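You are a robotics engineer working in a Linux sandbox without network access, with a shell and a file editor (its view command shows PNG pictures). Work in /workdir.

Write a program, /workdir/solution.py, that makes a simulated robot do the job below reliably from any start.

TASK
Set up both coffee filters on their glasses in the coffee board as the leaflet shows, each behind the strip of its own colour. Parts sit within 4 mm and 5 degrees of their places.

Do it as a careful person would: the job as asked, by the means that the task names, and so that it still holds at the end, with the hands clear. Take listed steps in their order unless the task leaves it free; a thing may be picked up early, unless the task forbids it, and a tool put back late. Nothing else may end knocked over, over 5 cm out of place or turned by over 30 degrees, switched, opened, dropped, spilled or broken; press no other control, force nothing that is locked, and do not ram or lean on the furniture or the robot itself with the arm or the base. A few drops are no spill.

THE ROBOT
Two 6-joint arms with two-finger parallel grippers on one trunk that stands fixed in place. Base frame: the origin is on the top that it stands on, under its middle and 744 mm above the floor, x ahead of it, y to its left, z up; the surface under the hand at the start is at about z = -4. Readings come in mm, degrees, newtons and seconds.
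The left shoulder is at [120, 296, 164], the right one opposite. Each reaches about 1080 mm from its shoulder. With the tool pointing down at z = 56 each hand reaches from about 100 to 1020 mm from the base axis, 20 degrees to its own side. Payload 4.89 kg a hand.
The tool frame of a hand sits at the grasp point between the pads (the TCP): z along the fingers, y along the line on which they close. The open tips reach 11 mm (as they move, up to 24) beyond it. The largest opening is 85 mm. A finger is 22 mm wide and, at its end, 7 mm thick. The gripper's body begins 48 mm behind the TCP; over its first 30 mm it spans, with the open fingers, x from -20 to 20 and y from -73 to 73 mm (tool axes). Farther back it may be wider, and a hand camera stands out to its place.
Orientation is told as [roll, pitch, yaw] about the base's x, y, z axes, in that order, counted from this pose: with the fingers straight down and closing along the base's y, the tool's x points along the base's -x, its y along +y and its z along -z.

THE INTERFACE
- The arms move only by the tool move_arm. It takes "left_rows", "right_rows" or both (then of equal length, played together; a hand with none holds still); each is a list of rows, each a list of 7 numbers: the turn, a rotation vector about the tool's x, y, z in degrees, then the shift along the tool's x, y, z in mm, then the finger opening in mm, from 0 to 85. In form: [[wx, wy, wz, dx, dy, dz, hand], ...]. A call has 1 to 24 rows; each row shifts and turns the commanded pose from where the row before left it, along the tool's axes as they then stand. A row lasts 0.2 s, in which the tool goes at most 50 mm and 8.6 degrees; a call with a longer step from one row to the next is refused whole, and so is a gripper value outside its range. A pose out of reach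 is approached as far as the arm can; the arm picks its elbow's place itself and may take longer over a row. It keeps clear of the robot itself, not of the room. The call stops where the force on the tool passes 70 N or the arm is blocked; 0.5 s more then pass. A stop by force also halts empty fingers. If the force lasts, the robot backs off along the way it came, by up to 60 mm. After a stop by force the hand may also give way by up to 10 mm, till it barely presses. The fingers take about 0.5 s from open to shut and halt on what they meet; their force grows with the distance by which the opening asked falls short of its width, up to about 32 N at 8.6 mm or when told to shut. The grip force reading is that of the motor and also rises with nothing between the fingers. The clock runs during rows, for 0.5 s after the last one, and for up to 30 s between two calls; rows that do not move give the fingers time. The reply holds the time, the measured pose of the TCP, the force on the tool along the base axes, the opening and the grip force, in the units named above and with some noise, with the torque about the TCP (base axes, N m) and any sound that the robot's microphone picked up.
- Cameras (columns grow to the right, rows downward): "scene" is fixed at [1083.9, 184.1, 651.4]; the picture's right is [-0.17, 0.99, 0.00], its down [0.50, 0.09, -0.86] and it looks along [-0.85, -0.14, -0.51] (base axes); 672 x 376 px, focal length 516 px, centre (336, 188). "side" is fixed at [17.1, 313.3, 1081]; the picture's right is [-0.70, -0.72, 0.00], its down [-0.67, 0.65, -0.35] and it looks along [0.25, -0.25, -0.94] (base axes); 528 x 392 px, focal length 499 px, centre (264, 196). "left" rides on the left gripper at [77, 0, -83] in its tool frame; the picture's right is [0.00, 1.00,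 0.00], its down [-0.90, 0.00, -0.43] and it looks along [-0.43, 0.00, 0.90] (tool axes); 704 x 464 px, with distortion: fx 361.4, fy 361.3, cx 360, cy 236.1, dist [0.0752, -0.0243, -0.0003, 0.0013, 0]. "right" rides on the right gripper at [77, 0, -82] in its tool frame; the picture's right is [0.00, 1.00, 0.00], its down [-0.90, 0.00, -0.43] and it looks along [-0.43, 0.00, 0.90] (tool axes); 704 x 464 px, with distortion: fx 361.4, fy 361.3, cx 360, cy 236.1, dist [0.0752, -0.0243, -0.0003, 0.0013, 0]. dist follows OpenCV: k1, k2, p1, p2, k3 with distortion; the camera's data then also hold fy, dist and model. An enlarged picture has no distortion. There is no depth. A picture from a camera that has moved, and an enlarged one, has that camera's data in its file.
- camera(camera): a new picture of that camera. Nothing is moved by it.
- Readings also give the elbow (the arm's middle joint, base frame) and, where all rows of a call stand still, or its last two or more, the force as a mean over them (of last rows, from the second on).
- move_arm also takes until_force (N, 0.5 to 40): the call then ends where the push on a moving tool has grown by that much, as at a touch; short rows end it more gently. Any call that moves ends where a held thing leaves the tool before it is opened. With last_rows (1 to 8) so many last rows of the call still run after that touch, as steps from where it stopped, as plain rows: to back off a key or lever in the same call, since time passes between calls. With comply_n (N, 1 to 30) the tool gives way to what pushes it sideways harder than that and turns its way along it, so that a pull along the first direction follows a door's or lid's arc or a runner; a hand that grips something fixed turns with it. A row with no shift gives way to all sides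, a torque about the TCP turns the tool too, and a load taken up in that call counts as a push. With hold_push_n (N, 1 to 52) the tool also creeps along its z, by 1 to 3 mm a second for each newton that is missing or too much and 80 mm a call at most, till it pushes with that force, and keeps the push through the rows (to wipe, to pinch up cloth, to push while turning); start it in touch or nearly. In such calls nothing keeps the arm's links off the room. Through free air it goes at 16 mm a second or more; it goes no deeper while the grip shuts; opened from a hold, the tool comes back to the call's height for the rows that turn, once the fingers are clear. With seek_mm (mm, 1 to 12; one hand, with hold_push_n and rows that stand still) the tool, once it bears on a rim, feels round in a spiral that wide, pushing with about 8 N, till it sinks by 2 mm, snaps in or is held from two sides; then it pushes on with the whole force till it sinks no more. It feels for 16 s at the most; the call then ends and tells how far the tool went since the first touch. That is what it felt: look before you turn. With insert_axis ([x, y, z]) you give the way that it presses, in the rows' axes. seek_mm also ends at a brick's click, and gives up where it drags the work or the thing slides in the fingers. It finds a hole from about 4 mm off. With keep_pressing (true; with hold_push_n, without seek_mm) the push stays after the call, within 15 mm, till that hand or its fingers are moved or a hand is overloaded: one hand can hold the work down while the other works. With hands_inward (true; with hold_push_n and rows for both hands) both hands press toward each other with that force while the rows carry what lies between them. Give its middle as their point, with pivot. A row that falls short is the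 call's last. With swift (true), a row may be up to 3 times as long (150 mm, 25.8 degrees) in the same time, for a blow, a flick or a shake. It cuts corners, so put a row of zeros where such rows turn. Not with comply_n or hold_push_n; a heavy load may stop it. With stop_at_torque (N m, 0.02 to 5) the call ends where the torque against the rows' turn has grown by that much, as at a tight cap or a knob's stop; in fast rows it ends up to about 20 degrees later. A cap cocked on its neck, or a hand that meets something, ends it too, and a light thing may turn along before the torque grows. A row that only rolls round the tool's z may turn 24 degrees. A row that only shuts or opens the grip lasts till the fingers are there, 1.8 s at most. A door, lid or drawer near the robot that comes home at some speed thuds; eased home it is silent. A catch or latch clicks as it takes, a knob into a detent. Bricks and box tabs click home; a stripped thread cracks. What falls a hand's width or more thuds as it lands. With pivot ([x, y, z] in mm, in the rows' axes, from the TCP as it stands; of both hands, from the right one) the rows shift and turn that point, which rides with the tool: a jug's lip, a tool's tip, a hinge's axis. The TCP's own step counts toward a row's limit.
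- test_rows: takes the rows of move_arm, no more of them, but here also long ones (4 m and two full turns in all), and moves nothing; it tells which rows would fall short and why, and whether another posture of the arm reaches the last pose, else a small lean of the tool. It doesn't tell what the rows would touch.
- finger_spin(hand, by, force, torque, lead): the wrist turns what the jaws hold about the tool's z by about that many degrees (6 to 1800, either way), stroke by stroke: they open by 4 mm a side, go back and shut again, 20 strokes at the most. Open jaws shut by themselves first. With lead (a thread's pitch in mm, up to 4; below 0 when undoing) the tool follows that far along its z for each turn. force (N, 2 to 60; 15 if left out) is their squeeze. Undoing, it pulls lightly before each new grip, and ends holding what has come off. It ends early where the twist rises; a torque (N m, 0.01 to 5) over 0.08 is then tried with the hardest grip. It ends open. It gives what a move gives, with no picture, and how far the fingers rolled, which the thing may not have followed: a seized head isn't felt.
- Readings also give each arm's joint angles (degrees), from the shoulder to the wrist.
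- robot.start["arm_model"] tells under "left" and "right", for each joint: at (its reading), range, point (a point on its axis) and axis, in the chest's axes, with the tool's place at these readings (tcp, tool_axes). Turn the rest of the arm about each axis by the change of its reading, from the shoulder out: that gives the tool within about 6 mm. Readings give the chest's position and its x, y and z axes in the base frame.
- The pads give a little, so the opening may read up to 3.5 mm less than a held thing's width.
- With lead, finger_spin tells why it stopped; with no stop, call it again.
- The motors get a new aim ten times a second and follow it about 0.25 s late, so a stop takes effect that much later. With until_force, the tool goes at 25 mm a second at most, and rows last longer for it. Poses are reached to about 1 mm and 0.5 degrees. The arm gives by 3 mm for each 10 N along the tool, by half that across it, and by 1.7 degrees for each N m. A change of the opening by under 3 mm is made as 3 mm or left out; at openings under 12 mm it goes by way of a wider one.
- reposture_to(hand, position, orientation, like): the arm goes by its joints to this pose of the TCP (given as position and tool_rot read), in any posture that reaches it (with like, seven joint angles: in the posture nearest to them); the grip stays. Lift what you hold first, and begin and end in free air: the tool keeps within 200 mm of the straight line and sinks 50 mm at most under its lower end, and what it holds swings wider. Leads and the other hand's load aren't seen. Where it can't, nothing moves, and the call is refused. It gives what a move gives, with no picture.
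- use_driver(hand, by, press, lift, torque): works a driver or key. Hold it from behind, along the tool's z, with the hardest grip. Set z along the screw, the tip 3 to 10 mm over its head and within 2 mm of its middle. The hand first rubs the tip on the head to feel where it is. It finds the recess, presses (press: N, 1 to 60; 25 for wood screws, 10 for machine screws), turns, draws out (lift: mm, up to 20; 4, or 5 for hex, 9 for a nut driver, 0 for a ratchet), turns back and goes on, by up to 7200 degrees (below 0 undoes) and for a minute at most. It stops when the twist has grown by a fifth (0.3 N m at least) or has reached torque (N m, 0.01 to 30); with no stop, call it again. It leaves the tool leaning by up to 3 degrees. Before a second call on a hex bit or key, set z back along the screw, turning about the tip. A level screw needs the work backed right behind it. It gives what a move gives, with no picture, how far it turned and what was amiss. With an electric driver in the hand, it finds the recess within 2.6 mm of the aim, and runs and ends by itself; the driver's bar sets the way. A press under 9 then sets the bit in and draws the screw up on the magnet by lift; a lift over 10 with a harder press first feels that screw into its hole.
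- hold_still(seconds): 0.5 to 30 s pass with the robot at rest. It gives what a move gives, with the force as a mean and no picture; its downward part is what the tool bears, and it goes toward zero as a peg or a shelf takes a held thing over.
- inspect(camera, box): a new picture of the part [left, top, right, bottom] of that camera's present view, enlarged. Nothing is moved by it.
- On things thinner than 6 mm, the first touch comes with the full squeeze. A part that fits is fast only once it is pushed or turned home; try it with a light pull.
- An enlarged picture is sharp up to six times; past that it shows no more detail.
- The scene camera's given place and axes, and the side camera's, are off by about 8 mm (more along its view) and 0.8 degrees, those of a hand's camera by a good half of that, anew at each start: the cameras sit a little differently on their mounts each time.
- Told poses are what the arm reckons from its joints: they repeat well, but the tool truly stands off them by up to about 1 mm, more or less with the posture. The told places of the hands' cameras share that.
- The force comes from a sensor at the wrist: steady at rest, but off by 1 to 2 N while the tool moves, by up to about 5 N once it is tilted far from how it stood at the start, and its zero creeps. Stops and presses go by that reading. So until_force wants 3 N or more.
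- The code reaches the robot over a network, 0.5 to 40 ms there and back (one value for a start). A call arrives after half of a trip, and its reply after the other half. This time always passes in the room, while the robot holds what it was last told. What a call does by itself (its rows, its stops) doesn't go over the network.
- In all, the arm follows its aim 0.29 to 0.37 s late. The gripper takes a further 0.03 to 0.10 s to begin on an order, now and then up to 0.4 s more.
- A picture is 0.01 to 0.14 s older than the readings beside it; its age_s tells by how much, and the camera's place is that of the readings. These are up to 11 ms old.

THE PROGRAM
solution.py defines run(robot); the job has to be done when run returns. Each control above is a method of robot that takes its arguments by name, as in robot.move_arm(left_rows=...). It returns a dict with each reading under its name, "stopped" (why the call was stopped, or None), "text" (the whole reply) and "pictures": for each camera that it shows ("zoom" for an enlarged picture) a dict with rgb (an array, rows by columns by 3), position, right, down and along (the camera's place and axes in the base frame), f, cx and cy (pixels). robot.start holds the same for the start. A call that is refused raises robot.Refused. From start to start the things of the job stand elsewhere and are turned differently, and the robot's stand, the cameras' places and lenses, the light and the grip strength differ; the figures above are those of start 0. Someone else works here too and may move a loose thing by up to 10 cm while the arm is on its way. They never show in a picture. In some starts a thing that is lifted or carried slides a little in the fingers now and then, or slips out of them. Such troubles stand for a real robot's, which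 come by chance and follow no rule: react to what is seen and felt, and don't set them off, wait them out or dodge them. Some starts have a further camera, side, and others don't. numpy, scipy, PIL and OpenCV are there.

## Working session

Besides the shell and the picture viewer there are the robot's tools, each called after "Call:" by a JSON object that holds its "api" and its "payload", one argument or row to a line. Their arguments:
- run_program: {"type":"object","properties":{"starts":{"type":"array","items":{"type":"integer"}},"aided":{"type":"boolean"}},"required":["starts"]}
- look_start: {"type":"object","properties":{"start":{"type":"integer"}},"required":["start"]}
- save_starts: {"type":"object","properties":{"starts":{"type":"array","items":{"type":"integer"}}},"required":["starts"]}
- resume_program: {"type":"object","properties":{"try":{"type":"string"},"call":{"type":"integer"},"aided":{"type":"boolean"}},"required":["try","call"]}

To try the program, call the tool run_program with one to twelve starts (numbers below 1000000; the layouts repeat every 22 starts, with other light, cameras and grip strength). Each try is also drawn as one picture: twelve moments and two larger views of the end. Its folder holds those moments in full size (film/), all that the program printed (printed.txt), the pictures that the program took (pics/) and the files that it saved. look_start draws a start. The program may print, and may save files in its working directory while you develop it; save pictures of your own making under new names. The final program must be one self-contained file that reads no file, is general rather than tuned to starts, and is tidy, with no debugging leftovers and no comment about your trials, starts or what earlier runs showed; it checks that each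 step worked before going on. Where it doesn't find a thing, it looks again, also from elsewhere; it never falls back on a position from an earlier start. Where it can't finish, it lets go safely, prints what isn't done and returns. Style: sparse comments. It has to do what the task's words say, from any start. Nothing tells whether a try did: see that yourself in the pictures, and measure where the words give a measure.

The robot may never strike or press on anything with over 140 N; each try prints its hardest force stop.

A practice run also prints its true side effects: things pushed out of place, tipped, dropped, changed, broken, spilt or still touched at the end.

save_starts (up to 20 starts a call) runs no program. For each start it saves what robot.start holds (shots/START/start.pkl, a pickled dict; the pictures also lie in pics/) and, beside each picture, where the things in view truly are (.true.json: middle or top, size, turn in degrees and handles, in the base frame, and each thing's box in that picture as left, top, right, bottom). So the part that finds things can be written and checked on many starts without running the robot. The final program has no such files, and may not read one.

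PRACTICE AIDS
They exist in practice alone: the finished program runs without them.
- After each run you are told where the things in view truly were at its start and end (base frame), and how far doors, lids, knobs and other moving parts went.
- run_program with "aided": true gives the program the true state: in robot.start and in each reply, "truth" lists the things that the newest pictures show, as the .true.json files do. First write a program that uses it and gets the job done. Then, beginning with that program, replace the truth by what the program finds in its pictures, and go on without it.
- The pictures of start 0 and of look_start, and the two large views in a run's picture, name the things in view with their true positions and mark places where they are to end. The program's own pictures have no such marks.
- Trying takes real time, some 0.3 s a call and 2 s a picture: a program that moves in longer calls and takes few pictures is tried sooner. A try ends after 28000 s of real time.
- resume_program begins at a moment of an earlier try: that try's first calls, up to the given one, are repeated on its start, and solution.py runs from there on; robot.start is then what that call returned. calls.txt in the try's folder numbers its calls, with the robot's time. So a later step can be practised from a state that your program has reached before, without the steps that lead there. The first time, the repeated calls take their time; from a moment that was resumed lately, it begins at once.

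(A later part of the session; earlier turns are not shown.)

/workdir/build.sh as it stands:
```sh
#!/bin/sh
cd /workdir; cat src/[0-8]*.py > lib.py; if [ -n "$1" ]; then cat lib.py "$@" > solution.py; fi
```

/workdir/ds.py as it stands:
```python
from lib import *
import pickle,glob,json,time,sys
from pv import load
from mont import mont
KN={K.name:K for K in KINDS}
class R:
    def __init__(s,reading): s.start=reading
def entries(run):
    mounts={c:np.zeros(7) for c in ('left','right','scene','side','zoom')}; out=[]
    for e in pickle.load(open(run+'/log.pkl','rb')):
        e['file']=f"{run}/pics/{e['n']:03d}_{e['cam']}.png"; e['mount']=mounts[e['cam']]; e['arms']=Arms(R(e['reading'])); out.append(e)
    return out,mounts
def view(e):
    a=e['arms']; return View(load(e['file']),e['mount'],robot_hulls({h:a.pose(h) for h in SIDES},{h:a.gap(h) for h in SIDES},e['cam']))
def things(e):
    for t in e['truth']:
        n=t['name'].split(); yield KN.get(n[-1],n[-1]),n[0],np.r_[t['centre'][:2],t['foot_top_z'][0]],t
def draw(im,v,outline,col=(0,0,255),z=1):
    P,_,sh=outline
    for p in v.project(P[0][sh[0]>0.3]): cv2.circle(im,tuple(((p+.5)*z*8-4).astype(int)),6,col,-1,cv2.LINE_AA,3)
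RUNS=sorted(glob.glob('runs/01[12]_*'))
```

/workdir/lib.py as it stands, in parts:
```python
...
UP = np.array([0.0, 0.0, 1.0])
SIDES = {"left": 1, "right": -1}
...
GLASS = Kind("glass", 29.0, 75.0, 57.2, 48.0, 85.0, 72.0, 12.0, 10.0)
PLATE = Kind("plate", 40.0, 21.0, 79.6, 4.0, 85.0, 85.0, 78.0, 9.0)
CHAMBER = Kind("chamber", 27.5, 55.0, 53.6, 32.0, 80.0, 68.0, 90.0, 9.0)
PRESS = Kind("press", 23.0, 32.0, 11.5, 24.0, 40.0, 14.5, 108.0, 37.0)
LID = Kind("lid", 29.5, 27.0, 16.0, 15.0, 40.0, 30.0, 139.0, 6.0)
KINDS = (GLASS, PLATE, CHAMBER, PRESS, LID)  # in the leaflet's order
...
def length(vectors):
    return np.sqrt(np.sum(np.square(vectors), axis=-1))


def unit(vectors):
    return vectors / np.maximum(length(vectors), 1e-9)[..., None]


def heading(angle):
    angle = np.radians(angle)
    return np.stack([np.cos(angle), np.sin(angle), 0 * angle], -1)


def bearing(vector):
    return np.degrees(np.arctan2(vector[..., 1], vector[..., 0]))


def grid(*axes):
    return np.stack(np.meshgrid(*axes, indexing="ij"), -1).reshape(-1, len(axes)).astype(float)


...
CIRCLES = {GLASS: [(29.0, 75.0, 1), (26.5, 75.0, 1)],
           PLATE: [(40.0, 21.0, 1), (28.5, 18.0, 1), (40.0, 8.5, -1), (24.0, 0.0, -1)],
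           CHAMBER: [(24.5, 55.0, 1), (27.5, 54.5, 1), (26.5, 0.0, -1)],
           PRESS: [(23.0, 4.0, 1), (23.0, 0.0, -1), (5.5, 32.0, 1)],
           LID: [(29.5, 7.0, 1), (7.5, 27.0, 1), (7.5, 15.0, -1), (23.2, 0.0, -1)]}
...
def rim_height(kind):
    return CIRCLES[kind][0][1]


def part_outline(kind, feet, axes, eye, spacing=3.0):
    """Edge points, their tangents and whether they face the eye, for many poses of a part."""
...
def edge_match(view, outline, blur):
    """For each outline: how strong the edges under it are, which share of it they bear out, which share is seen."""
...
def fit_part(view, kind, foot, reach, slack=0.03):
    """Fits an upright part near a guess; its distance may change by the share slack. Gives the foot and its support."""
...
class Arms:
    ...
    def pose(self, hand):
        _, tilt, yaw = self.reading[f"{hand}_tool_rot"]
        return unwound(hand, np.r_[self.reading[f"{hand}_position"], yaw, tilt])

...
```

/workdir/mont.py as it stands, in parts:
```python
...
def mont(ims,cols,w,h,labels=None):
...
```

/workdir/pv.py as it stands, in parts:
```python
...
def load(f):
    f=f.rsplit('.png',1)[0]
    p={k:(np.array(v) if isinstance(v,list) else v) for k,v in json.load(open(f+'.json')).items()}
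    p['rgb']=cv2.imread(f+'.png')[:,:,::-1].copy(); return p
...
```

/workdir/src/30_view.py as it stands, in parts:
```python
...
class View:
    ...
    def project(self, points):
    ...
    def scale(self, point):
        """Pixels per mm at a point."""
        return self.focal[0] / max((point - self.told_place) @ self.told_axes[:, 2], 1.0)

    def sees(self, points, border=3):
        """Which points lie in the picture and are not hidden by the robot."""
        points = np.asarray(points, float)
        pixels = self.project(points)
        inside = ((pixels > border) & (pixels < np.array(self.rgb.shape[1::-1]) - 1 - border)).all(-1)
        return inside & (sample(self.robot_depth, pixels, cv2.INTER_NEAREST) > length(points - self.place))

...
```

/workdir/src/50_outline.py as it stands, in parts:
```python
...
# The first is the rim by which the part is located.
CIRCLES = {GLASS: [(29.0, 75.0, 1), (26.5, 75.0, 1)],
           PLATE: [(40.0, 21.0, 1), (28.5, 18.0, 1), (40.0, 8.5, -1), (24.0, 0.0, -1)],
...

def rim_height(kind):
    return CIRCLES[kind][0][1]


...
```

```bash
cd /workdir && cat src/70_arms.py src/75_grasp.py src/78_pilot.py src/80_job.py
```

```text
# ---------------------------------------------------------------- moving

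class Arms:
    """The robot's controls, in terms of poses."""

    def __init__(self, robot):
        self.robot, self.reading = robot, robot.start
        self.orders = {hand: min(85.0, self.gap(hand)) for hand in SIDES}

    def gap(self, hand):
        return float(self.reading[f"{hand}_finger_gap"])

    def frame(self, hand):
        turn = Rotation.from_euler("xyz", self.reading[f"{hand}_tool_rot"], degrees=True)
        return np.array(self.reading[f"{hand}_position"], float), turn.as_matrix() * [-1, 1, -1]

    def pose(self, hand):
        _, tilt, yaw = self.reading[f"{hand}_tool_rot"]
        return unwound(hand, np.r_[self.reading[f"{hand}_position"], yaw, tilt])

    def rows(self, hand, poses):
        place, axes = self.frame(hand)
        rows = []
        for pose in poses:
            turn = Rotation.from_matrix(axes.T @ tool_axes(pose)).as_rotvec(degrees=True)
            rows.append(np.r_[turn, (pose[:3] - place) @ axes, self.orders[hand]].tolist())
            place, axes = pose[:3], tool_axes(pose)
        return rows

    def play(self, hand, rows, **options):
        """Runs rows and tells why they were stopped, if they were."""
        self.reading = self.robot.move_arm(**{f"{hand}_rows": rows}, **options)
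        return self.reading["stopped"]

    def reaches(self, hand, path):
        """Asks the controller whether it can follow a path that begins at the present pose."""
        path = np.array(path)
        marks = np.linspace(0, len(path) - 1, 24 // (len(path) - 1) * (len(path) - 1) + 1)[1:]
        poses = np.stack([np.interp(marks, np.arange(len(path)), column) for column in path.T], -1)
        return "fall short" not in self.robot.test_rows(**{f"{hand}_rows": self.rows(hand, poses)})["text"]

    def follow(self, hand, path, step=40.0):
        """Moves along a path, easing in and out of each leg."""
        calls = [[]]
        for a, b in zip(path, path[1:]):
            steps = max(length(b[:3] - a[:3]) / step, length(b[3:] - a[3:]) / 7.2)
            pieces = int(np.ceil(steps / 21))
            for piece in range(pieces):
                count = int(np.ceil(steps / pieces)) + (2 if steps > 0.4 else 0)
                speeds = np.minimum(1, np.minimum(np.arange(count), np.arange(count)[::-1]) / 2 + 0.25)
                leg = list(a + (b - a) * ((piece + np.cumsum(speeds) / speeds.sum()) / pieces)[:, None])
                if len(calls[-1]) + count > 24:
                    calls.append([])
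                calls[-1] += leg
        for poses in filter(None, calls):
            if self.play(hand, self.rows(hand, poses)):
                raise Trouble(f"the {hand} arm was stopped: {self.reading['stopped']}")

    def settle(self, hand, pose):
        """Takes out what is left of the error after a move."""
        for _ in range(3):
            row = self.rows(hand, [pose])[0]
            if length(row[:3]) < 0.25 and length(row[3:6]) < 0.3:
                break
            self.follow(hand, [self.pose(hand), unwound(hand, pose)])

    def feel(self, hand, pose, force=4.0, step=4.0):
        """Moves slowly toward a pose; tells whether a touch ended the move."""
        while True:
            here = self.pose(hand)
            count = int(length(pose[:3] - here[:3]) / step) + 1
            poses = np.linspace(here, unwound(hand, pose), count + 1)[1:25]
            if self.play(hand, self.rows(hand, poses), until_force=force):
                return True
            if count <= 24:
                return False

    def fingers(self, hand, gap):
        if gap != self.orders[hand]:
            self.orders[hand] = float(gap)
            self.play(hand, [[0.0] * 6 + [self.orders[hand]]] * 3)
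        return self.gap(hand)


# ---------------------------------------------------------------- choosing poses

def raised(poses, height):
    return poses + np.multiply.outer(height, [0, 0, 1, 0, 0])


def placing(in_tool, point, turns):
    """The poses, one for each (yaw, tilt), that bring a point of the tool's frame to a point of the room."""
    poses = np.zeros(np.shape(turns)[:-1] + (5,))
    poses[..., 3:] = turns
    poses[..., :3] = point - tool_axes(poses) @ in_tool
    return poses


def as_held(kind, tilt):
    """An upright part in the tool's frame, when it is gripped at this tilt."""
    axes = tool_axes(np.array([0, 0, 0, 0, tilt], float))
    lean = np.radians(abs(tilt))
    back = min(kind.height - kind.grip, 20.0) / 2
    pinch = max(kind.grip + back, 3 + back * np.cos(lean) + 11 * np.sin(lean) + (10 if kind is LID else 0))
    return Part(kind, (tip_reach(kind.width) - back) * UP - pinch * UP @ axes, axis=UP @ axes)


def hover_height(kind):
    return kind.height - kind.grip + 28


def pick_poses(part, load, turns):
    """(pose, stage) arrays from the hover down to the grip."""
    grips = placing(load.foot, part.foot, turns)
    return np.stack([raised(grips, share * hover_height(part.kind)) for share in (1, 0.6, 0.3, 0)], -2)


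def place_poses(seat, load, turns):
    """(pose, stage) arrays from the hover down to the seat."""
    homes = placing(load.foot, seat, turns)
    return np.stack([raised(homes, height) for height in (load.kind.entry + 30, load.kind.entry, 0)], -2)


def sight_poses(point, distance, turns, angle=12.0):
    """Poses from which the hand's camera sees a point, this far from the fingers' direction."""
    return placing(CAMERA_PLACE + distance * heading(90 + angle)[[0, 2, 1]], point, turns)


def spread_poses(hand, reaches, heights, rolls, tilts=(0,)):
    """Poses all round an arm's base."""
    out, swing, z, roll, tilt = grid(reaches, np.arange(-160, 161, 16), heights, rolls, tilts).T
    return unwound(hand, np.c_[(shoulder(hand) + out[:, None] * heading(swing))[:, :2], z, swing + roll, tilt])


def in_sight(poses, points):
    """(pose, point) array: which points the hand's camera would see well, from above."""
    axes = tool_axes(poses)
    rays = unit(points - (poses[:, :3] + axes @ CAMERA_PLACE)[:, None])
    x, y, z = np.moveaxis(rays @ axes, -1, 0)
    return (rays[..., 2] < -0.78) & (x < 0.02 * z) & (x > -0.52 * z) & (abs(y) < 0.72 * z)


class Pilot:
    """Takes a hand to a pose by a clear way, with the other arm out of it."""

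    def __init__(self, arms, space):
        self.arms, self.space = arms, space
        self.loads = dict.fromkeys(SIDES)

    def clearance(self, hand, poses, gap=None, load=None, skip=()):
        """The room at poses of any shape, the other arm left aside."""
        gap = self.arms.gap(hand) if gap is None else gap
        room = self.space.clearance(hand, poses.reshape(-1, 5), gap, load or self.loads[hand], skip=skip)
        return room.min(1).reshape(poses.shape[:-1])

    def route(self, hand, goal, idle):
        return self.space.route(hand, self.arms.pose(hand), goal, self.arms.gap(hand), self.loads[hand], idle)

    def drive(self, hand, goal, then=()):
        path = self.route(hand, goal, self.arms.pose(other(hand)))
        if not self.arms.reaches(hand, path + [unwound(hand, pose) for pose in then[-1:]]):
            raise Trouble(f"the {hand} arm does not reach {goal[:3].round()}")
        self.arms.follow(hand, path, 30.0 if self.loads[hand] else 42.0)

    def go(self, hand, goal, then=()):
        """then: poses that are to follow, for which room is made as well."""
        path = self.route(hand, goal, None)
        way = np.vstack([np.linspace(a, b, int(travel(a, b) / 70) + 2) for a, b in zip(path, path[1:])])
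        self.make_way(hand, np.array([path[0], goal, *then]), way)
        self.drive(hand, goal, then)

    def go_to_first(self, hand, goals):
        for goal in goals[:4]:
            try:
                self.go(hand, goal)
                return goal
            except Trouble:
                continue
        raise Trouble(f"the {hand} arm gets to none of the poses that would do")

    def make_way(self, hand, stops, way):
        idle = other(hand)
        centres, radii, *_ = arm_spheres(hand, np.vstack([stops, way]), 85.0, self.loads[hand])
        centres, radii = centres[:, radii > 7], radii[radii > 7]

        def merit(pose):
            room = (to_capsules(centres, arm_capsules(idle, pose)) - radii).min(1)
            return min(room[:len(stops)].min(), 70) + 0.3 * np.clip(room.min(), 0, 70)

        here = self.arms.pose(idle)
        present = merit(here)
        if present > 75:
            return
        poses = spread_poses(idle, (330, 430, 540, 680), (330, 470, 600), (20 * SIDES[idle],))
        poses = poses[self.clearance(idle, poses) > 8]
        aside = np.minimum(length(poses[:, :2] - way[len(way) // 2, :2]), 600)
        merits = np.array([merit(pose) for pose in poses])
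        order = np.argsort(0.004 * travel(poses, here) - 0.02 * aside - merits)
        for k in order[merits[order] > present + 3][:4]:
            try:
                self.drive(idle, poses[k])
                return
            except Trouble:
                continue

    def best(self, hand, poses, extra=0.0, least=3.0):
        """The poses that are clear, the roomiest and nearest first."""
        poses = unwound(hand, poses)
        room = self.clearance(hand, poses)
        order = np.argsort(0.02 * travel(poses, self.arms.pose(hand)) - np.minimum(room, 20) + extra)
        return poses[order[room[order] > least]]


# ---------------------------------------------------------------- the job

YAWS = np.arange(-180.0, 180.0, 10.0)


class Job:
    def __init__(self, robot):
        self.arms, self.space = Arms(robot), Space()
        self.pilot = Pilot(self.arms, self.space)
        self.eyes = Eyes(self.arms, self.space)
        self.stacks = {"silver": [], "gold": []}
        self.spots = self.interest = None

    def run(self):
        self.get_bearings()
        for kind, colour in itertools.product(KINDS, self.stacks):
            self.set_up(kind, colour)

    def undone(self):
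        return [f"the {kind.name} of the {colour} filter"
                for colour, stack in self.stacks.items() for kind in KINDS[len(stack):]]

    # Finding things

    def get_bearings(self):
        space = self.space
        self.eyes.begin()
        self.spots = grid(np.arange(-400, 900, 30), np.arange(-900, 900, 30), [30])
        self.interest = np.ones(len(self.spots))
        if not self.search(lambda: space.board is not None, space.table[:3]):
            raise Trouble("the coffee board is not to be seen")
        space.unknown_height = GLASS.height + 15
        for hand in sorted(SIDES, key=lambda hand: length(self.arms.pose(hand)[:2] - space.board[:2])):
            self.calibrate(hand)
        self.touch_board(hand)
        self.search(lambda: len(space.parts) >= 2 * len(KINDS), space.board[:3])
        space.unknown_height = 0.0

    def search(self, found, middle, width=400.0):
        """Looks over the table, most keenly round the middle given, till found() holds."""
        for heights in ((330, 430), (220, 300)):
            for _ in range(12):
                if found() or not self.look_further(middle, width, heights):
                    break
            if found():
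                return True
            self.interest[:] = 1
        return False

    def look_further(self, middle, width, heights):
        space, spots = self.space, self.spots
        worth = self.interest * (space.on_table(spots) > 15) * (space.to_things(spots, [*space.parts, "board"]) > 18)
        worth *= 0.1 + np.exp(-(length(spots - middle) / width) ** 2)
        spots, worth = spots[worth > 0.01], worth[worth > 0.01]
        choices = []
        for hand in SIDES:
            poses = spread_poses(hand, (270, 370, 480, 600, 720), heights, np.arange(-140, 141, 56), (0, 20))
            gains = in_sight(poses, spots) @ worth / (1 + travel(poses, self.arms.pose(hand)) / 2500)
            order = np.argsort(-gains)[:500]
            order = order[(self.pilot.clearance(hand, poses[order]) > 12) & (gains[order] > 0.1)]
            choices += [(gains[k], hand, poses[k]) for k in order[:3]]
        for _, hand, pose in sorted(choices, key=lambda choice: -choice[0]):
            self.interest[in_sight(pose[None], self.spots)[0]] *= 0.5
            try:
                self.pilot.go(hand, pose)
            except Trouble:
                continue
            view = self.eyes.look(hand)
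            around = self.spots[:, None] + 25 * heading(np.arange(0.0, 360, 90))
            self.interest[view.sees(around).all(1) & (unit(view.place - self.spots)[:, 2] > 0.78)] *= 0.05
            return True
        return False

    def calibrate(self, hand):
        """Shows the board to a hand's camera from several sides, which tells how the camera sits."""
        middle, used = self.space.board[:3] + BOARD[2] * UP, []
        for distance, angle, tilt in ((330, 22, 0), (210, 12, 25), (230, 18, -15), (240, 12, 0)):
            poses = sight_poses(middle, distance, grid(YAWS, [tilt]), angle)
            apart = np.min([abs(wrap(YAWS - yaw)) for yaw in used] + [0 * YAWS + 70], 0)
            try:
                used.append(self.pilot.go_to_first(hand, self.pilot.best(hand, poses, -0.2 * apart))[3])
            except Trouble:
                continue
            self.eyes.look(hand)

    def touch_board(self, hand):
        """Feels the height of the board with the shut fingertips."""
        arms = self.arms
        top = self.space.board[:3] + BOARD[2] * UP
        self.space.unknown_height = 0.0
        poses = placing(tip_reach(0) * UP, top + 20 * UP, grid(YAWS, [0]))
        hand = max((hand, other(hand)), key=lambda one: min(self.pilot.clearance(one, poses, 0).max(), 15))
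        arms.fingers(hand, 0)
        pose = self.pilot.go_to_first(hand, raised(self.pilot.best(hand, poses), 70))
        arms.follow(hand, [pose, raised(pose, -70)])
        if arms.feel(hand, raised(pose, -110)):
            self.eyes.feel_level(arms.pose(hand)[2] - tip_reach(0) - BOARD[2])
        arms.follow(hand, [arms.pose(hand), pose])
        arms.fingers(hand, 85)

    def loose(self, kind, colour):
        placed = sum(self.stacks.values(), [])
        return [part for part in self.space.parts
                if part.kind is kind and part not in placed and (kind is GLASS or part.colour == colour)]

    def seat(self, kind, colour):
        """Where the foot of a filter's next part belongs."""
        stack = self.stacks[colour]
        below = stack[min(len(stack), KINDS.index(PRESS)) - 1].foot if stack else self.eyes.recess(colour)
        return np.r_[below[:2], self.space.level + kind.seat]

    # Handling

    def set_up(self, kind, colour):
        spent = []
        for _ in range(6):
            try:
                seat = self.seat(kind, colour)
                if not self.search(lambda: self.loose(kind, colour), seat):
                    raise Trouble("it is not to be seen")
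                part = min(self.loose(kind, colour), key=lambda part: length(part.foot - seat))
                hand = self.pick(part, seat, spent)
                self.place(hand, part, colour)
                return
            except Trouble as trouble:
                print(f"{colour} {kind.name}: {trouble}")
                self.recover()
        raise Trouble(f"the {kind.name} of the {colour} filter would not go in")

    def grasps(self, part, seat):
        """Ways to take a part so that it can be set on the seat: (hand, load, poses), best first."""
        kind, found = part.kind, []
        for tilt, hand in itertools.product((0, 10, -10, 20, -20, 30, -30, 40, -40), SIDES):
            cost = abs(tilt) * (0.5 if tilt > 0 else 0.6) + (20 if kind is PRESS and abs(tilt) > 10 else 0)
            if len(found) > 3 and sorted(way[0] for way in found)[3] < cost - 25:
                continue
            load, turns = as_held(kind, tilt), grid(YAWS, [tilt])
            picks = unwound(hand, pick_poses(part, load, turns))
            rooms = np.minimum(self.pilot.clearance(hand, picks, kind.opening, skip=(part, "table")).min(1), 25)
            if rooms.max() < -3:
                continue
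            places = unwound(hand, place_poses(seat, load, turns))
            under = [one for one in self.space.parts if length((one.foot - seat)[:2]) < 15]
            ends = np.minimum(self.pilot.clearance(hand, places, kind.release, skip=[part, *under]).min(1), 25)
            turning = abs(picks[:, None, 0, 3] - places[:, 0, 3]) + travel(picks[:, :1], self.arms.pose(hand)) / 4
            costs = (cost - np.minimum.outer(rooms, ends) - 0.1 * np.add.outer(rooms, ends) + 0.01 * turning
                     + 0.004 * length(part.foot - shoulder(hand)) + 5)
            i, j = np.unravel_index(costs.argmin(), costs.shape)
            if min(rooms[i], ends[j]) > -3:
                found.append((costs[i, j], hand, load, np.vstack([places[j], picks[i]])))
        return [way[1:] for way in sorted(found, key=lambda way: way[0])]

    def pick(self, part, seat, spent):
        arms, kind = self.arms, part.kind
        for hand, load, poses in self.grasps(part, seat):
            try:
                arms.fingers(hand, kind.opening)
                self.pilot.go(hand, raised(poses[-1], hover_height(kind)), poses)
                break
            except Trouble as trouble:
                print("  way failed", trouble)
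        else:
            raise Trouble("neither hand gets at it")
        self.eyes.look(hand)
        grip = placing(load.foot, part.foot, poses[-1, 3:])
        if part not in self.space.parts or length(grip - poses[-1]) > 6:
            raise Trouble("it is not where it was")
        arms.settle(hand, raised(grip, hover_height(kind) - 16))
        if arms.feel(hand, grip, 6.0) and arms.pose(hand)[2] > grip[2] + 1.5:
            raise Trouble("the fingers met something on the way down")
        self.eyes.look(hand)
        place, axes = arms.frame(hand)
        gap = arms.fingers(hand, max(kind.width - 10, 0))
        if abs(gap - kind.width) > 3:
            raise Trouble("the fingers did not close on it")
        load.foot, load.axis = (part.foot - place) @ axes * [1, 0, 1], UP @ axes
        self.space.parts.remove(part)
        self.pilot.loads[hand] = load
        arms.follow(hand, [arms.pose(hand), raised(grip, hover_height(kind))], 20)
        self.eyes.check_load(hand, load)
        return hand

    def place(self, hand, part, colour):
        arms, kind, load, stack = self.arms, part.kind, self.pilot.loads[hand], self.stacks[colour]
        turns = grid(YAWS, [np.degrees(np.arctan2(load.axis[0], -load.axis[2]))])
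        seat = self.seat(kind, colour)
        rooms = self.pilot.clearance(hand, place_poses(seat, load, turns), kind.release, skip=[*stack, "board"]).min(1)
        sights = np.vstack([sight_poses(seat + kind.entry * UP, distance, turns, 6) for distance in (205, 245, 295)])
        extra = np.add.outer([0, 5, 10], -2 * np.minimum(rooms, 20)).ravel()
        turn = self.pilot.go_to_first(hand, self.pilot.best(hand, sights, extra))[3:]
        self.eyes.look(hand)
        poses = place_poses(self.seat(kind, colour), load, turn)
        self.pilot.go(hand, poses[0], poses)
        self.eyes.check_load(hand, load)
        home = poses[-1]
        arms.settle(hand, raised(home, kind.entry + 8))
        touched = arms.feel(hand, raised(home, -5))
        print("  touched", touched, (arms.pose(hand) - home).round(1))
        if arms.pose(hand)[2] > home[2] + 2.5:
            raise Trouble("it does not go home")
        arms.fingers(hand, kind.release)
        self.pilot.loads[hand] = None
        part.foot = self.seat(kind, colour)
        self.space.parts.append(part)
        stack.append(part)
        arms.follow(hand, [arms.pose(hand), raised(home, hover_height(kind) + 20)], 15)
        arms.fingers(hand, 85)
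        self.eyes.look(hand)

    def recover(self):
        for hand in SIDES:
            here = self.arms.pose(hand)
            if self.pilot.loads[hand]:
                raise Trouble("stop")
            if here[2] < 150:
                self.arms.fingers(hand, min(85, self.arms.gap(hand) + 15))
                self.arms.follow(hand, [here, raised(here, 50)], 20)


def run(robot):
    job = Job(robot)
    try:
        job.run()
    except Trouble as trouble:
        print(f"Stopped: {trouble}. Not done: {', '.join(job.undone())}.")
```

```bash
cd /workdir && python - <<'E'
import re
s=open('ds.py').read()
s=s.replace("""    for e in pickle.load(open(run+'/log.pkl','rb')):
        e['file']=f"{run}/pics/{e['n']:03d}_{e['cam']}.png"; e""","""    files=iter(sorted(f for f in glob.glob(run+'/pics/*.png') if '/000_' not in f))
    for e in pickle.load(open(run+'/log.pkl','rb')):
        e['file']=f"{run}/pics/000_{e['cam']}.png" if e['n']==0 else next(files); assert e['cam'] in e['file']; e""")
open('ds.py','w').write(s)
E
cat pv.py mont.py; ./build.sh; export OMP_NUM_THREADS=1; time python c1.py runs/012_start50 runs/011_start0
```

```text
from xlib import *
import json
def load(f):
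    f=f.rsplit('.png',1)[0]
    p={k:(np.array(v) if isinstance(v,list) else v) for k,v in json.load(open(f+'.json')).items()}
    p['rgb']=cv2.imread(f+'.png')[:,:,::-1].copy(); return p
def plane(p,o,a,b,ra,rb,s,grid=10):
    A,B=np.meshgrid(np.arange(ra[0],ra[1],1/s),np.arange(rb[1],rb[0],-1/s))
    uv=proj(p,np.array(o)+A[...,None]*np.array(a)+B[...,None]*np.array(b)).astype(np.float32)-0.5
    im=cv2.remap(p['rgb'][:,:,::-1].copy(),uv[...,0],uv[...,1],cv2.INTER_CUBIC)
    if grid:
        ov=im.copy()
        for x in range(int(np.ceil(ra[0]/grid))*grid,ra[1],grid):
            u=int(round((x-ra[0])*s)); cv2.line(ov,(u,0),(u,9999),(255,255,0) if x else (0,0,255)); 
        for y in range(int(np.ceil(rb[0]/grid))*grid,rb[1],grid):
            v=int(round((rb[1]-y)*s)); cv2.line(ov,(0,v),(9999,v),(255,255,0) if y else (0,0,255))
        im=cv2.addWeighted(im,.65,ov,.35,0)
        for x in range(int(np.ceil(ra[0]/grid))*grid,ra[1],grid): cv2.putText(im,str(x),(int((x-ra[0])*s)+1,10),0,.35,(0,255,255))
        for y in range(int(np.ceil(rb[0]/grid))*grid,rb[1],grid): cv2.putText(im,str(y),(0,int((rb[1]-y)*s)-1),0,.35,(0,255,255))
    return im
import cv2,numpy as np
from tr import *
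def mont(ims,cols,w,h,labels=None):
    rows=(len(ims)+cols-1)//cols
    M=np.zeros((rows*h,cols*w,3),np.uint8)
    for i,im in enumerate(ims):
        s=min(w/im.shape[1],h/im.shape[0])
        r=cv2.resize(im,None,fx=s,fy=s,interpolation=cv2.INTER_AREA if s<1 else cv2.INTER_CUBIC)[:h,:w]
        y,x=i//cols*h,i%cols*w
        M[y:y+r.shape[0],x:x+r.shape[1]]=r
        if labels: cv2.putText(M,str(labels[i]),(x+3,y+18),0,0.6,(0,255,255),2)
    return M
if __name__=='__main__':
  for cam in ['scene','side']:
    for k in range(2):
        ss=list(range(k*12,k*12+12))
        ims=[start(s)['pictures'][cam]['rgb'][:,:,::-1] for s in ss]
        cv2.imwrite(f'v/{cam}{k}.png',mont(ims,3,ims[0].shape[1],ims[0].shape[0],ss))
runs/012_start50
  left 11 [ 5.2   2.34 -3.06 -0.18  0.25  0.64] f -0.41% rms 0.91 glass:0.4 plate:1.2 chamber:1.1 press:-0.2 lid:0.5
  right 37 [-0.45 -1.74 -2.07  0.53 -0.19  0.1 ] f -0.05% rms 0.88 glass:0.3 plate:-0.3 chamber:0.0 press:1.4 lid:0.3
runs/011_start0
  left 20 [ 5.37  5.5   3.    0.04  0.17 -0.25] f -0.14% rms 1.00 glass:0.6 plate:0.9 chamber:-0.7 press:1.1 lid:0.7
  right 36 [-4.22  1.65 -9.17  0.12  0.4  -0.21] f -0.48% rms 0.63 glass:0.3 plate:1.0 chamber:1.7 press:0.8 lid:0.8
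real	0m5.772s
user	0m10.051s
sys	0m0.652s
```

View /workdir/start0/pics/000_right.png

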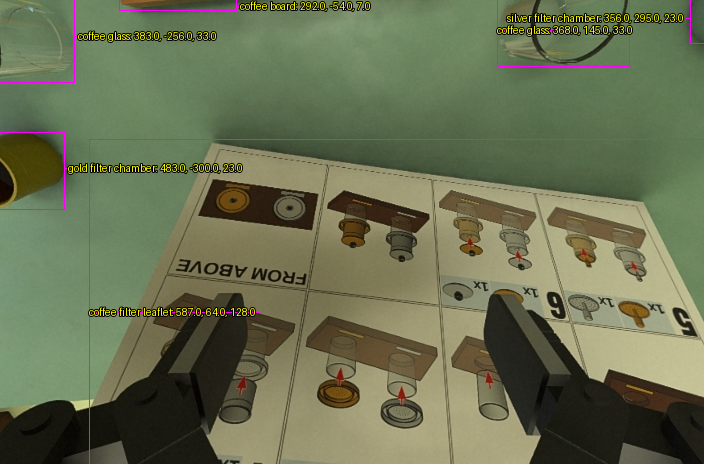

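```bash
cd /workdir && export OMP_NUM_THREADS=1; time python c1.py 2>&1 | cut -c1-150
cat > c2.py <<'E'
from ds import *
run=sys.argv[1]; E,M=entries(run); MM=pickle.load(open(run+'/mounts.pkl','rb'))
for h in SIDES: M[h][:]=MM[h]
ims=[];lab=[];done=set()
for e in E:
    if e['cam'] in SIDES and 'pick' in e['where'] and 'look' in e['where'] and e['tag'] not in done:
        done.add(e['tag']); v=view(e); k=KN[e['tag'].split()[1]]; p=e['arms'].pose(e['cam'])
        _,c,f,t=min((x for x in things(e) if x[0] is k),key=lambda x:length(x[2]-p[:3]))
        z=3; im=cv2.resize(v.rgb[:,:,::-1],None,fx=z,fy=z,interpolation=cv2.INTER_CUBIC)
        draw(im,v,part_outline(k,f,UP,v.place),z=z)
        u=(v.project(f+k.height/2*UP)*z).astype(int); r=int(v.scale(f+k.height/2*UP)*z*max(k.radius+8,k.height*.7))
        ims.append(im[max(u[1]-r,0):u[1]+r,max(u[0]-r,0):u[0]+r]); lab.append(e['tag'])
cv2.imwrite('v/a.png',mont(ims[0::2]+ims[1::2],5,390,390,lab[0::2]+lab[1::2]))
E
python c2.py runs/012_start50
```

```text
runs/011_start0
  left 20 [ 5.37  5.5   3.    0.04  0.17 -0.25] f -0.14% rms 1.00 glass:0.6 plate:0.9 chamber:-0.7 press:1.1 lid:0.7
  right 36 [-4.22  1.65 -9.17  0.12  0.4  -0.21] f -0.48% rms 0.63 glass:0.3 plate:1.0 chamber:1.7 press:0.8 lid:0.8
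runs/012_start13
  left 42 [-2.52  1.97  1.66  0.16 -0.03  0.03] f -0.07% rms 2.12 glass:0.3 plate:1.7 chamber:1.7 press:1.7 lid:0.9
  right 42 [-1.17  1.05 10.4   0.12 -0.51 -0.19] f 0.01% rms 1.41 glass:-0.1 plate:0.5 chamber:1.5 press:0.4 lid:0.6
numpy/_core/fromnumeric.py:3860: RuntimeWarning: Mean o
  return _methods._mean(a, axis=axis, dtype=dtype,
numpy/_core/_methods.py:144: RuntimeWarning: invalid va
  ret = ret.dtype.type(ret / rcount)
runs/012_start47
  left 11 [0.81 4.12 4.27 0.08 0.01 0.19] f -0.06% rms 0.94 glass:0.3 plate:nan chamber:0.0 press:1.7 lid:0.4
  right 16 [-0.72  0.76  1.81 -0.2   0.02 -0.12] f 0.12% rms 0.66 glass:0.2 plate:-0.0 chamber:1.7 press:1.3 lid:1.2
runs/012_start49
  left 15 [ 2.6   1.61  2.86  0.2   0.42 -0.55] f 0.23% rms 1.03 glass:0.1 plate:1.0 chamber:-0.7 press:1.8 lid:0.6
  right 33 [ 1.32 -1.14  7.57  0.69  0.35  0.22] f 0.15% rms 1.41 glass:0.0 plate:-0.9 chamber:1.7 press:1.5 lid:0.9
runs/012_start50
  left 11 [ 5.2   2.34 -3.06 -0.18  0.25  0.64] f -0.41% rms 0.91 glass:0.4 plate:1.2 chamber:1.1 press:-0.2 lid:0.5
  right 37 [-0.45 -1.74 -2.07  0.53 -0.19  0.1 ] f -0.05% rms 0.88 glass:0.3 plate:-0.3 chamber:0.0 press:1.4 lid:0.3
runs/012_start53
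  left 12 [ 0.41 -2.05  4.62  0.4   0.17 -0.25] f -0.74% rms 0.88 glass:1.0 plate:1.8 chamber:-0.0 press:1.6 lid:0.4
  right 21 [ 3.13 -1.58  8.23 -0.15 -0.14  0.02] f 0.03% rms 0.86 glass:0.7 plate:1.6 chamber:0.1 press:1.8 lid:0.3
runs/012_start52
  left 44 [ 1.25 -3.91  2.33 -0.21 -0.23 -0.53] f -0.14% rms 0.79 glass:0.2 plate:0.5 chamber:0.3 press:1.0 lid:0.2
  right 37 [ 0.98 -1.86 -3.12  0.43  0.09  0.43] f 0.51% rms 0.87 glass:1.1 plate:0.3 chamber:-0.4 press:1.1 lid:1.2
runs/012_start55
  left 39 [-0.8  -1.69  0.14 -0.29  0.1   0.  ] f 0.08% rms 1.12 glass:0.1 plate:0.8 chamber:1.4 press:1.4 lid:0.0
  right 16 [-0.5  -3.26  4.65 -0.38 -0.66  0.1 ] f -1.22% rms 0.74 glass:1.0 plate:1.8 chamber:1.8 press:1.7 lid:0.8
runs/012_start56
  left 31 [-0.86 -4.26  2.89 -0.62 -0.15  0.29] f 0.03% rms 1.03 glass:0.6 plate:1.8 chamber:1.7 press:1.8 lid:1.1
  right 35 [-3.16  2.63  5.37 -0.25 -0.    0.25] f -0.06% rms 0.95 glass:1.2 plate:1.8 chamber:1.5 press:1.7 lid:1.3
runs/012_start62
  left 46 [ 0.26  3.17 -1.73 -0.23  0.1  -0.07] f 0.16% rms 1.78 glass:0.3 plate:1.3 chamber:0.3 press:1.6 lid:0.7
  right 14 [-4.67 -5.31 -4.92  0.24 -0.06 -0.03] f -0.44% rms 0.67 glass:0.8 plate:-0.0 chamber:1.7 press:1.4 lid:0.2
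runs/012_start64
  left 40 [ 1.58  1.93  3.79 -0.01 -0.53  0.01] f 0.60% rms 0.62 glass:-0.3 plate:1.2 chamber:-0.0 press:1.0 lid:0.2
  right 26 [-2.67  2.36  0.64 -0.19  0.39  0.34] f 0.14% rms 0.84 glass:0.1 plate:-0.1 chamber:1.7 press:1.6 lid:0.4
real	0m32.755s
user	0m59.403s
sys	0m1.970s
```

View /workdir/v/a.png

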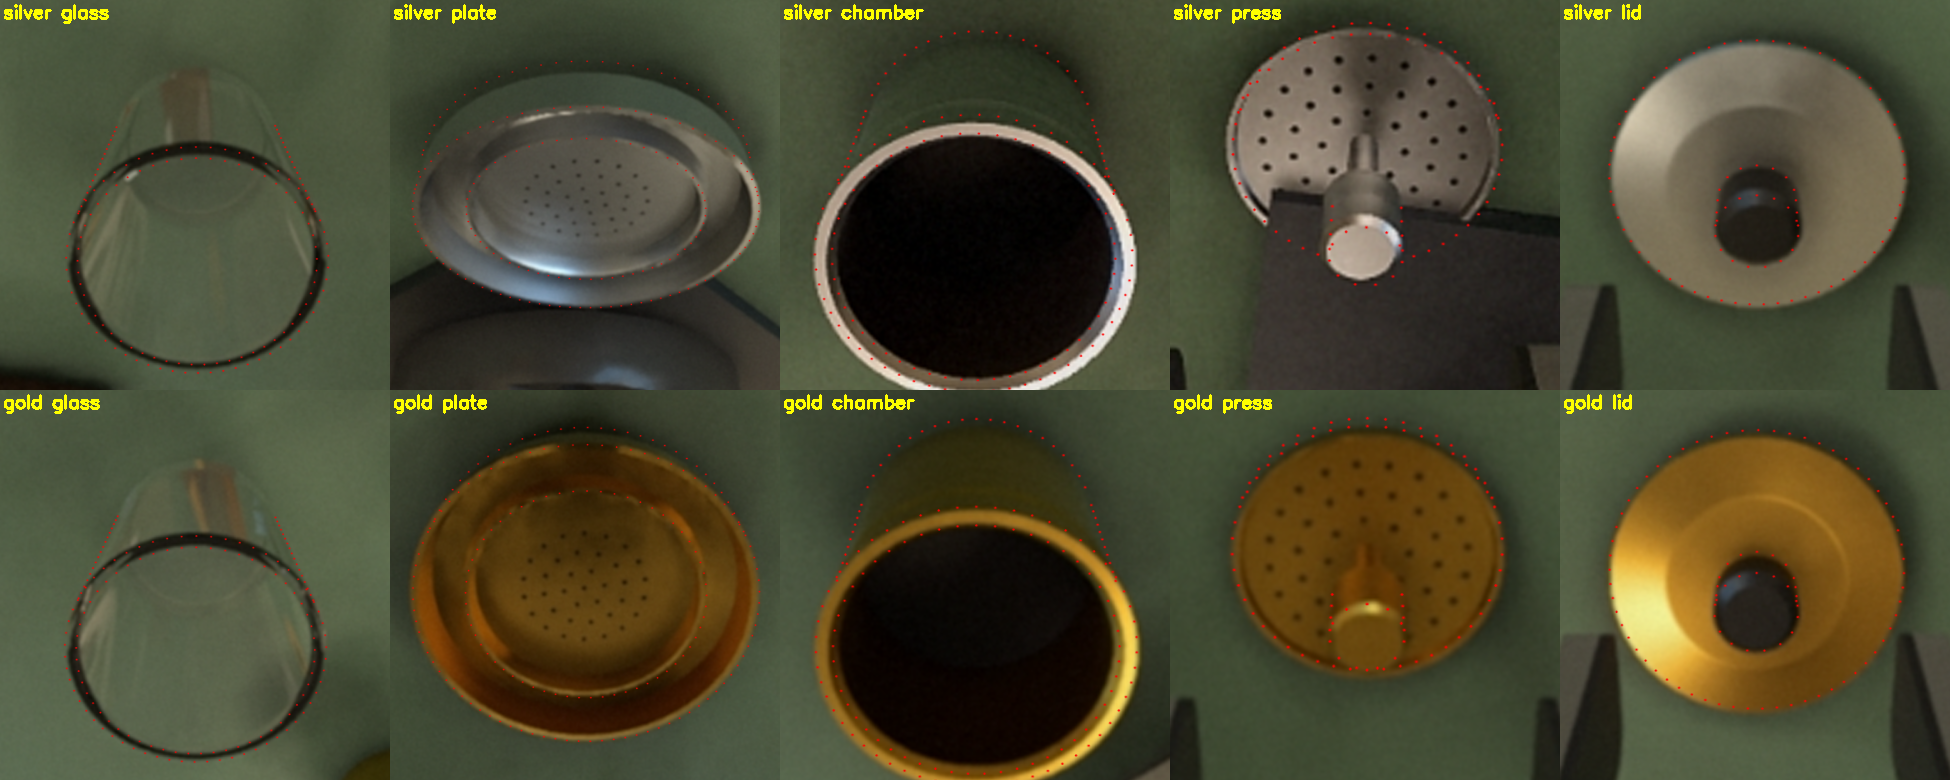

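```bash
cd /workdir && export OMP_NUM_THREADS=1; cat > c3.py <<'E'
from ds import *
from multiprocessing import Pool
RS=np.arange(2,43,.25)
def HS(k): return np.arange(-2,k.height+4,.5)
def acc(run):
    E,M=entries(run); MM=pickle.load(open(run+'/mounts.pkl','rb'))
    for h in SIDES: M[h][:]=MM[h]
    A={k.name:np.zeros((2,3,len(RS)*len(HS(k)))) for k in KINDS}
    lvl=min(f[2] for e in E for k,c,f,t in things(e))
    for e in E:
        if e['cam'] not in SIDES or 'check_load' in e['where']: continue
        v=view(e)
        for k,c,f,t in things(e):
            if k in KINDS and t['tilt']==0 and f[2]<lvl+2 and v.sees(f+rim_height(k)*UP,60) and unit(v.place-f)[2]>.5 and v.scale(f+rim_height(k)*UP)>1.9:
                g,sup=fit_part(v,k,f,2,0.001)
                if sup<.45: continue
                rh=grid(RS,HS(k)); b=bearing(v.place-g)
                for j,an in enumerate((np.arange(-40,41,10),np.r_[70:111:10,-110:-69:10],np.arange(140,221,10))):
                    P=g+rh[:,None,:1]*heading(b+an)+rh[:,None,1:]*UP
                    s,_,seen=edge_match(v,(P,np.broadcast_to(heading(b+an+90),P.shape),np.ones(P.shape[:2])),.8)
                    A[k.name][0,j]+=s*seen; A[k.name][1,j]+=seen
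    return A
if __name__=='__main__':
    with Pool(2) as p: L=p.map(acc,RUNS,1)
    ims=[]
    for k in KINDS:
        A=sum(a[k.name] for a in L); m=(A[0]/(A[1]+1e-6)).reshape(3,len(RS),-1).transpose(2,1,0)[::-1]
        im=cv2.resize((255*m/m.max()).astype(np.uint8),None,fx=3,fy=6,interpolation=cv2.INTER_LINEAR); top=HS(k)[-1]
        X=lambda r:int((r-2)*12+1.5); Y=lambda h:int((top-h)*12+3)
        for r in range(5,43,5): cv2.putText(im,str(r),(X(r),10),0,.4,(255,255,255)); im[::6,X(r)]=200
        for h in range(0,int(top),5): cv2.putText(im,str(h),(0,Y(h)),0,.4,(255,255,255)); im[Y(h),::6]=200
        for r,h,_ in CIRCLES[k]: cv2.circle(im,(X(r),Y(h)),3,(0,0,0),-1)
        ims.append(im)
    out=np.zeros((1000,1500,3),np.uint8)
    for im,(x,y) in zip(ims,[(0,0),(500,0),(1000,0),(500,335),(0,600)]):
        im=im[:590 if (x,y)==(0,0) else 1000-y]; out[y:y+len(im),x:x+im.shape[1]]=im
    cv2.imwrite('v/a.png',out)
E
time python c3.py
```

```text
real	0m19.268s
user	0m34.804s
sys	0m2.282s
```

View /workdir/v/a.png

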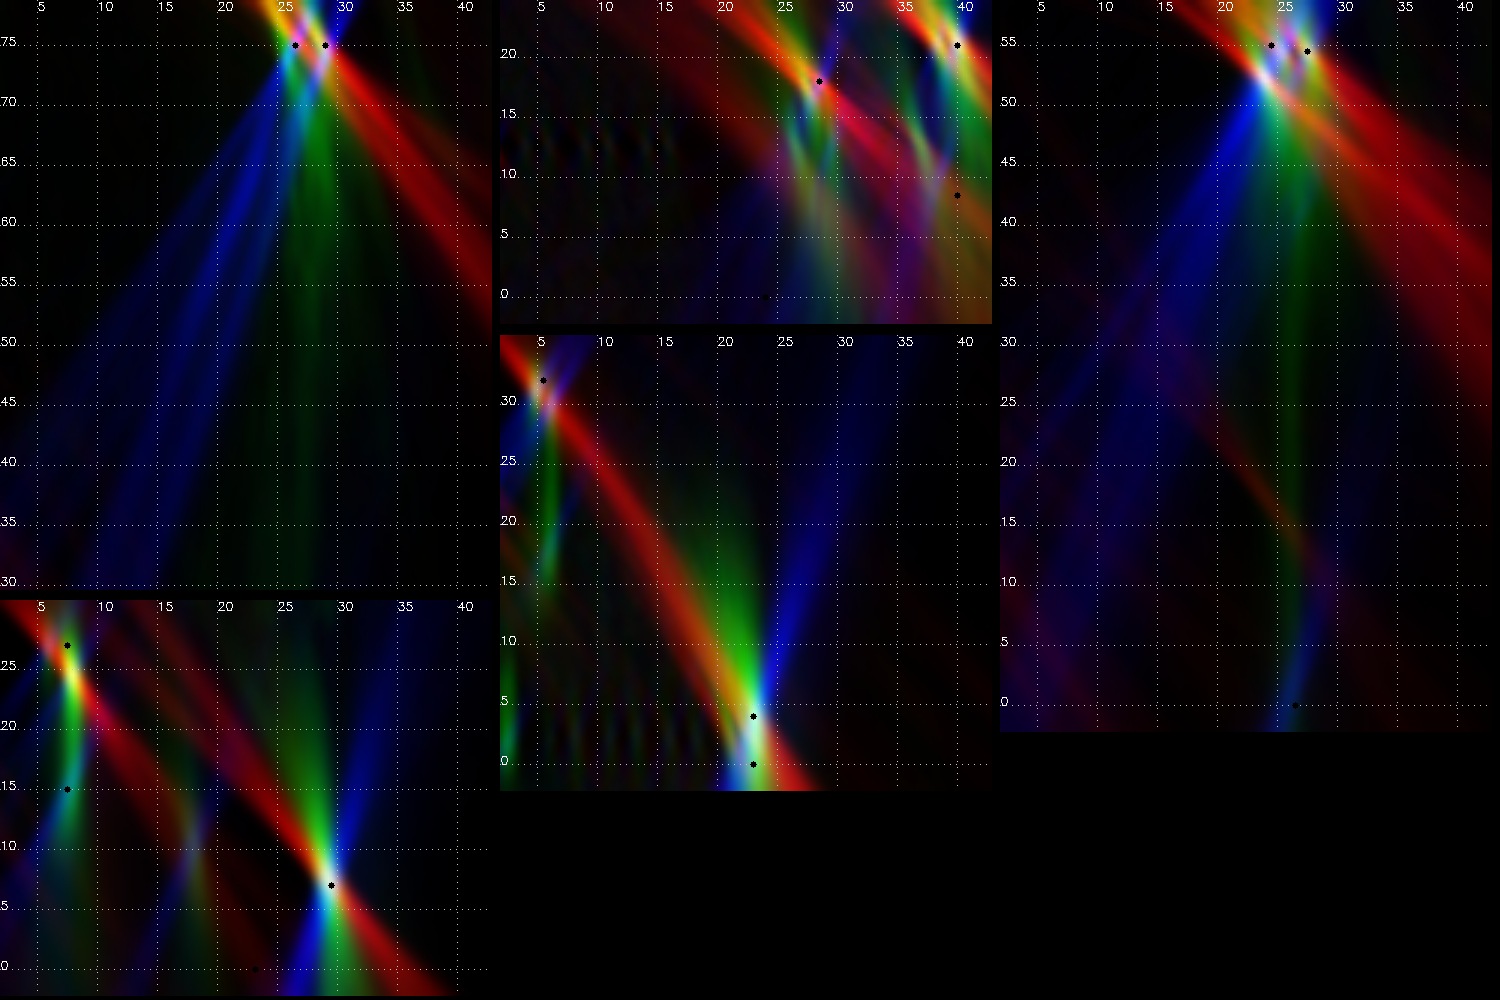

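```bash
cd /workdir && export OMP_NUM_THREADS=1; python - <<'E'
s=open('src/50_outline.py').read()
a=s.index('CIRCLES = '); b=s.index('def rim_height')
s=s[:a]+'''CIRCLES = {GLASS: [(29.0, 74.5, 1), (26.5, 74.5, 1)],
           PLATE: [(39.7, 21.0, 1), (28.3, 18.0, 1), (39.0, 10.0, -1)],
           CHAMBER: [(23.5, 52.3, 1), (27.2, 54.3, 1), (25.7, 0.5, -1)],
           PRESS: [(22.9, 3.5, 1), (5.7, 31.0, 1)],
           LID: [(29.3, 7.0, 1), (7.8, 25.0, 1), (7.5, 15.0, -1)]}
# Walls (radius and height below, radius and height above).
WALLS = {GLASS: (25.5, 0, 28.6, 73), PLATE: (39.5, 10, 39.7, 21), CHAMBER: (26.2, 0, 26.2, 52),
         PRESS: (5.8, 18, 5.8, 31), LID: (7.9, 15, 7.9, 25)}


'''+s[b:]
open('src/50_outline.py','w').write(s)
E
./build.sh; python c1.py 2>&1 | grep -v -e nix -e ret | cut -c1-150 | awk '{print $1,$2,$(NF-5),$(NF-4),$(NF-3),$(NF-2),$(NF-1),$NF}' 2>/dev/null | head -0; python c1.py 2>&1 | grep rms | sed 's/\[.*rms//' 
cat > c4.py <<'E'
from ds import *
run=sys.argv[1]; E,M=entries(run); MM=pickle.load(open(run+'/mounts.pkl','rb'))
for h in SIDES: M[h][:]=MM[h]
ims=[];lab=[];done=set()
for e in E:
    if e['cam'] in SIDES and 'place' in e['where'] and 'look' in e['where'] and e['tag'] not in done:
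        done.add(e['tag']); v=view(e); im=v.rgb[:,:,::-1].copy()
        ims.append(im); lab.append(e['tag'])
cv2.imwrite('v/a.png',mont(ims[:9],3,600,396,lab))
E
python c4.py runs/012_start13
```

```text
  left 20  0.84 glass:1.1 plate:0.8 chamber:-1.0 press:-0.6 lid:0.8
  right 36  0.73 glass:0.2 plate:0.9 chamber:-0.9 press:-0.7 lid:0.2
  left 42  1.71 glass:0.3 plate:1.2 chamber:0.2 press:0.6 lid:0.2
  right 43  1.15 glass:0.3 plate:1.1 chamber:-0.6 press:-0.7 lid:-0.0
  left 11  0.73 glass:0.6 plate:nan chamber:-0.5 press:0.3 lid:0.1
  right 17  0.99 glass:0.5 plate:-0.8 chamber:-0.9 press:0.3 lid:0.5
  left 15  0.92 glass:0.2 plate:0.7 chamber:-1.0 press:0.4 lid:0.0
  right 32  1.69 glass:0.4 plate:-0.7 chamber:-0.9 press:0.2 lid:-0.3
  left 11  1.25 glass:0.3 plate:0.2 chamber:-0.5 press:-1.4 lid:0.0
  right 39  0.71 glass:0.1 plate:1.0 chamber:-1.5 press:-0.0 lid:-0.3
  left 12  0.87 glass:0.6 plate:1.3 chamber:-1.7 press:-0.8 lid:-0.1
  right 21  0.85 glass:0.6 plate:1.4 chamber:-0.2 press:0.4 lid:-0.6
  left 44  0.83 glass:0.4 plate:0.1 chamber:-0.8 press:-0.4 lid:-0.1
  right 37  0.75 glass:0.8 plate:0.1 chamber:-0.8 press:-0.2 lid:0.6
  left 39  1.24 glass:0.1 plate:1.2 chamber:-1.2 press:0.7 lid:-0.1
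  right 17  0.77 glass:0.8 plate:1.8 chamber:-0.0 press:-0.3 lid:0.1
  left 31  1.12 glass:0.6 plate:1.3 chamber:-0.8 press:0.1 lid:0.2
  right 38  1.06 glass:-0.0 plate:0.7 chamber:-1.5 press:0.7 lid:0.1
  left 46  1.46 glass:0.1 plate:1.1 chamber:-1.3 press:0.5 lid:0.1
  right 14  0.53 glass:0.7 plate:-0.4 chamber:0.0 press:0.7 lid:-0.5
  left 39  0.65 glass:0.2 plate:-0.0 chamber:-0.9 press:1.0 lid:0.0
  right 26  0.80 glass:0.0 plate:-0.7 chamber:-1.4 press:0.4 lid:-0.5
```

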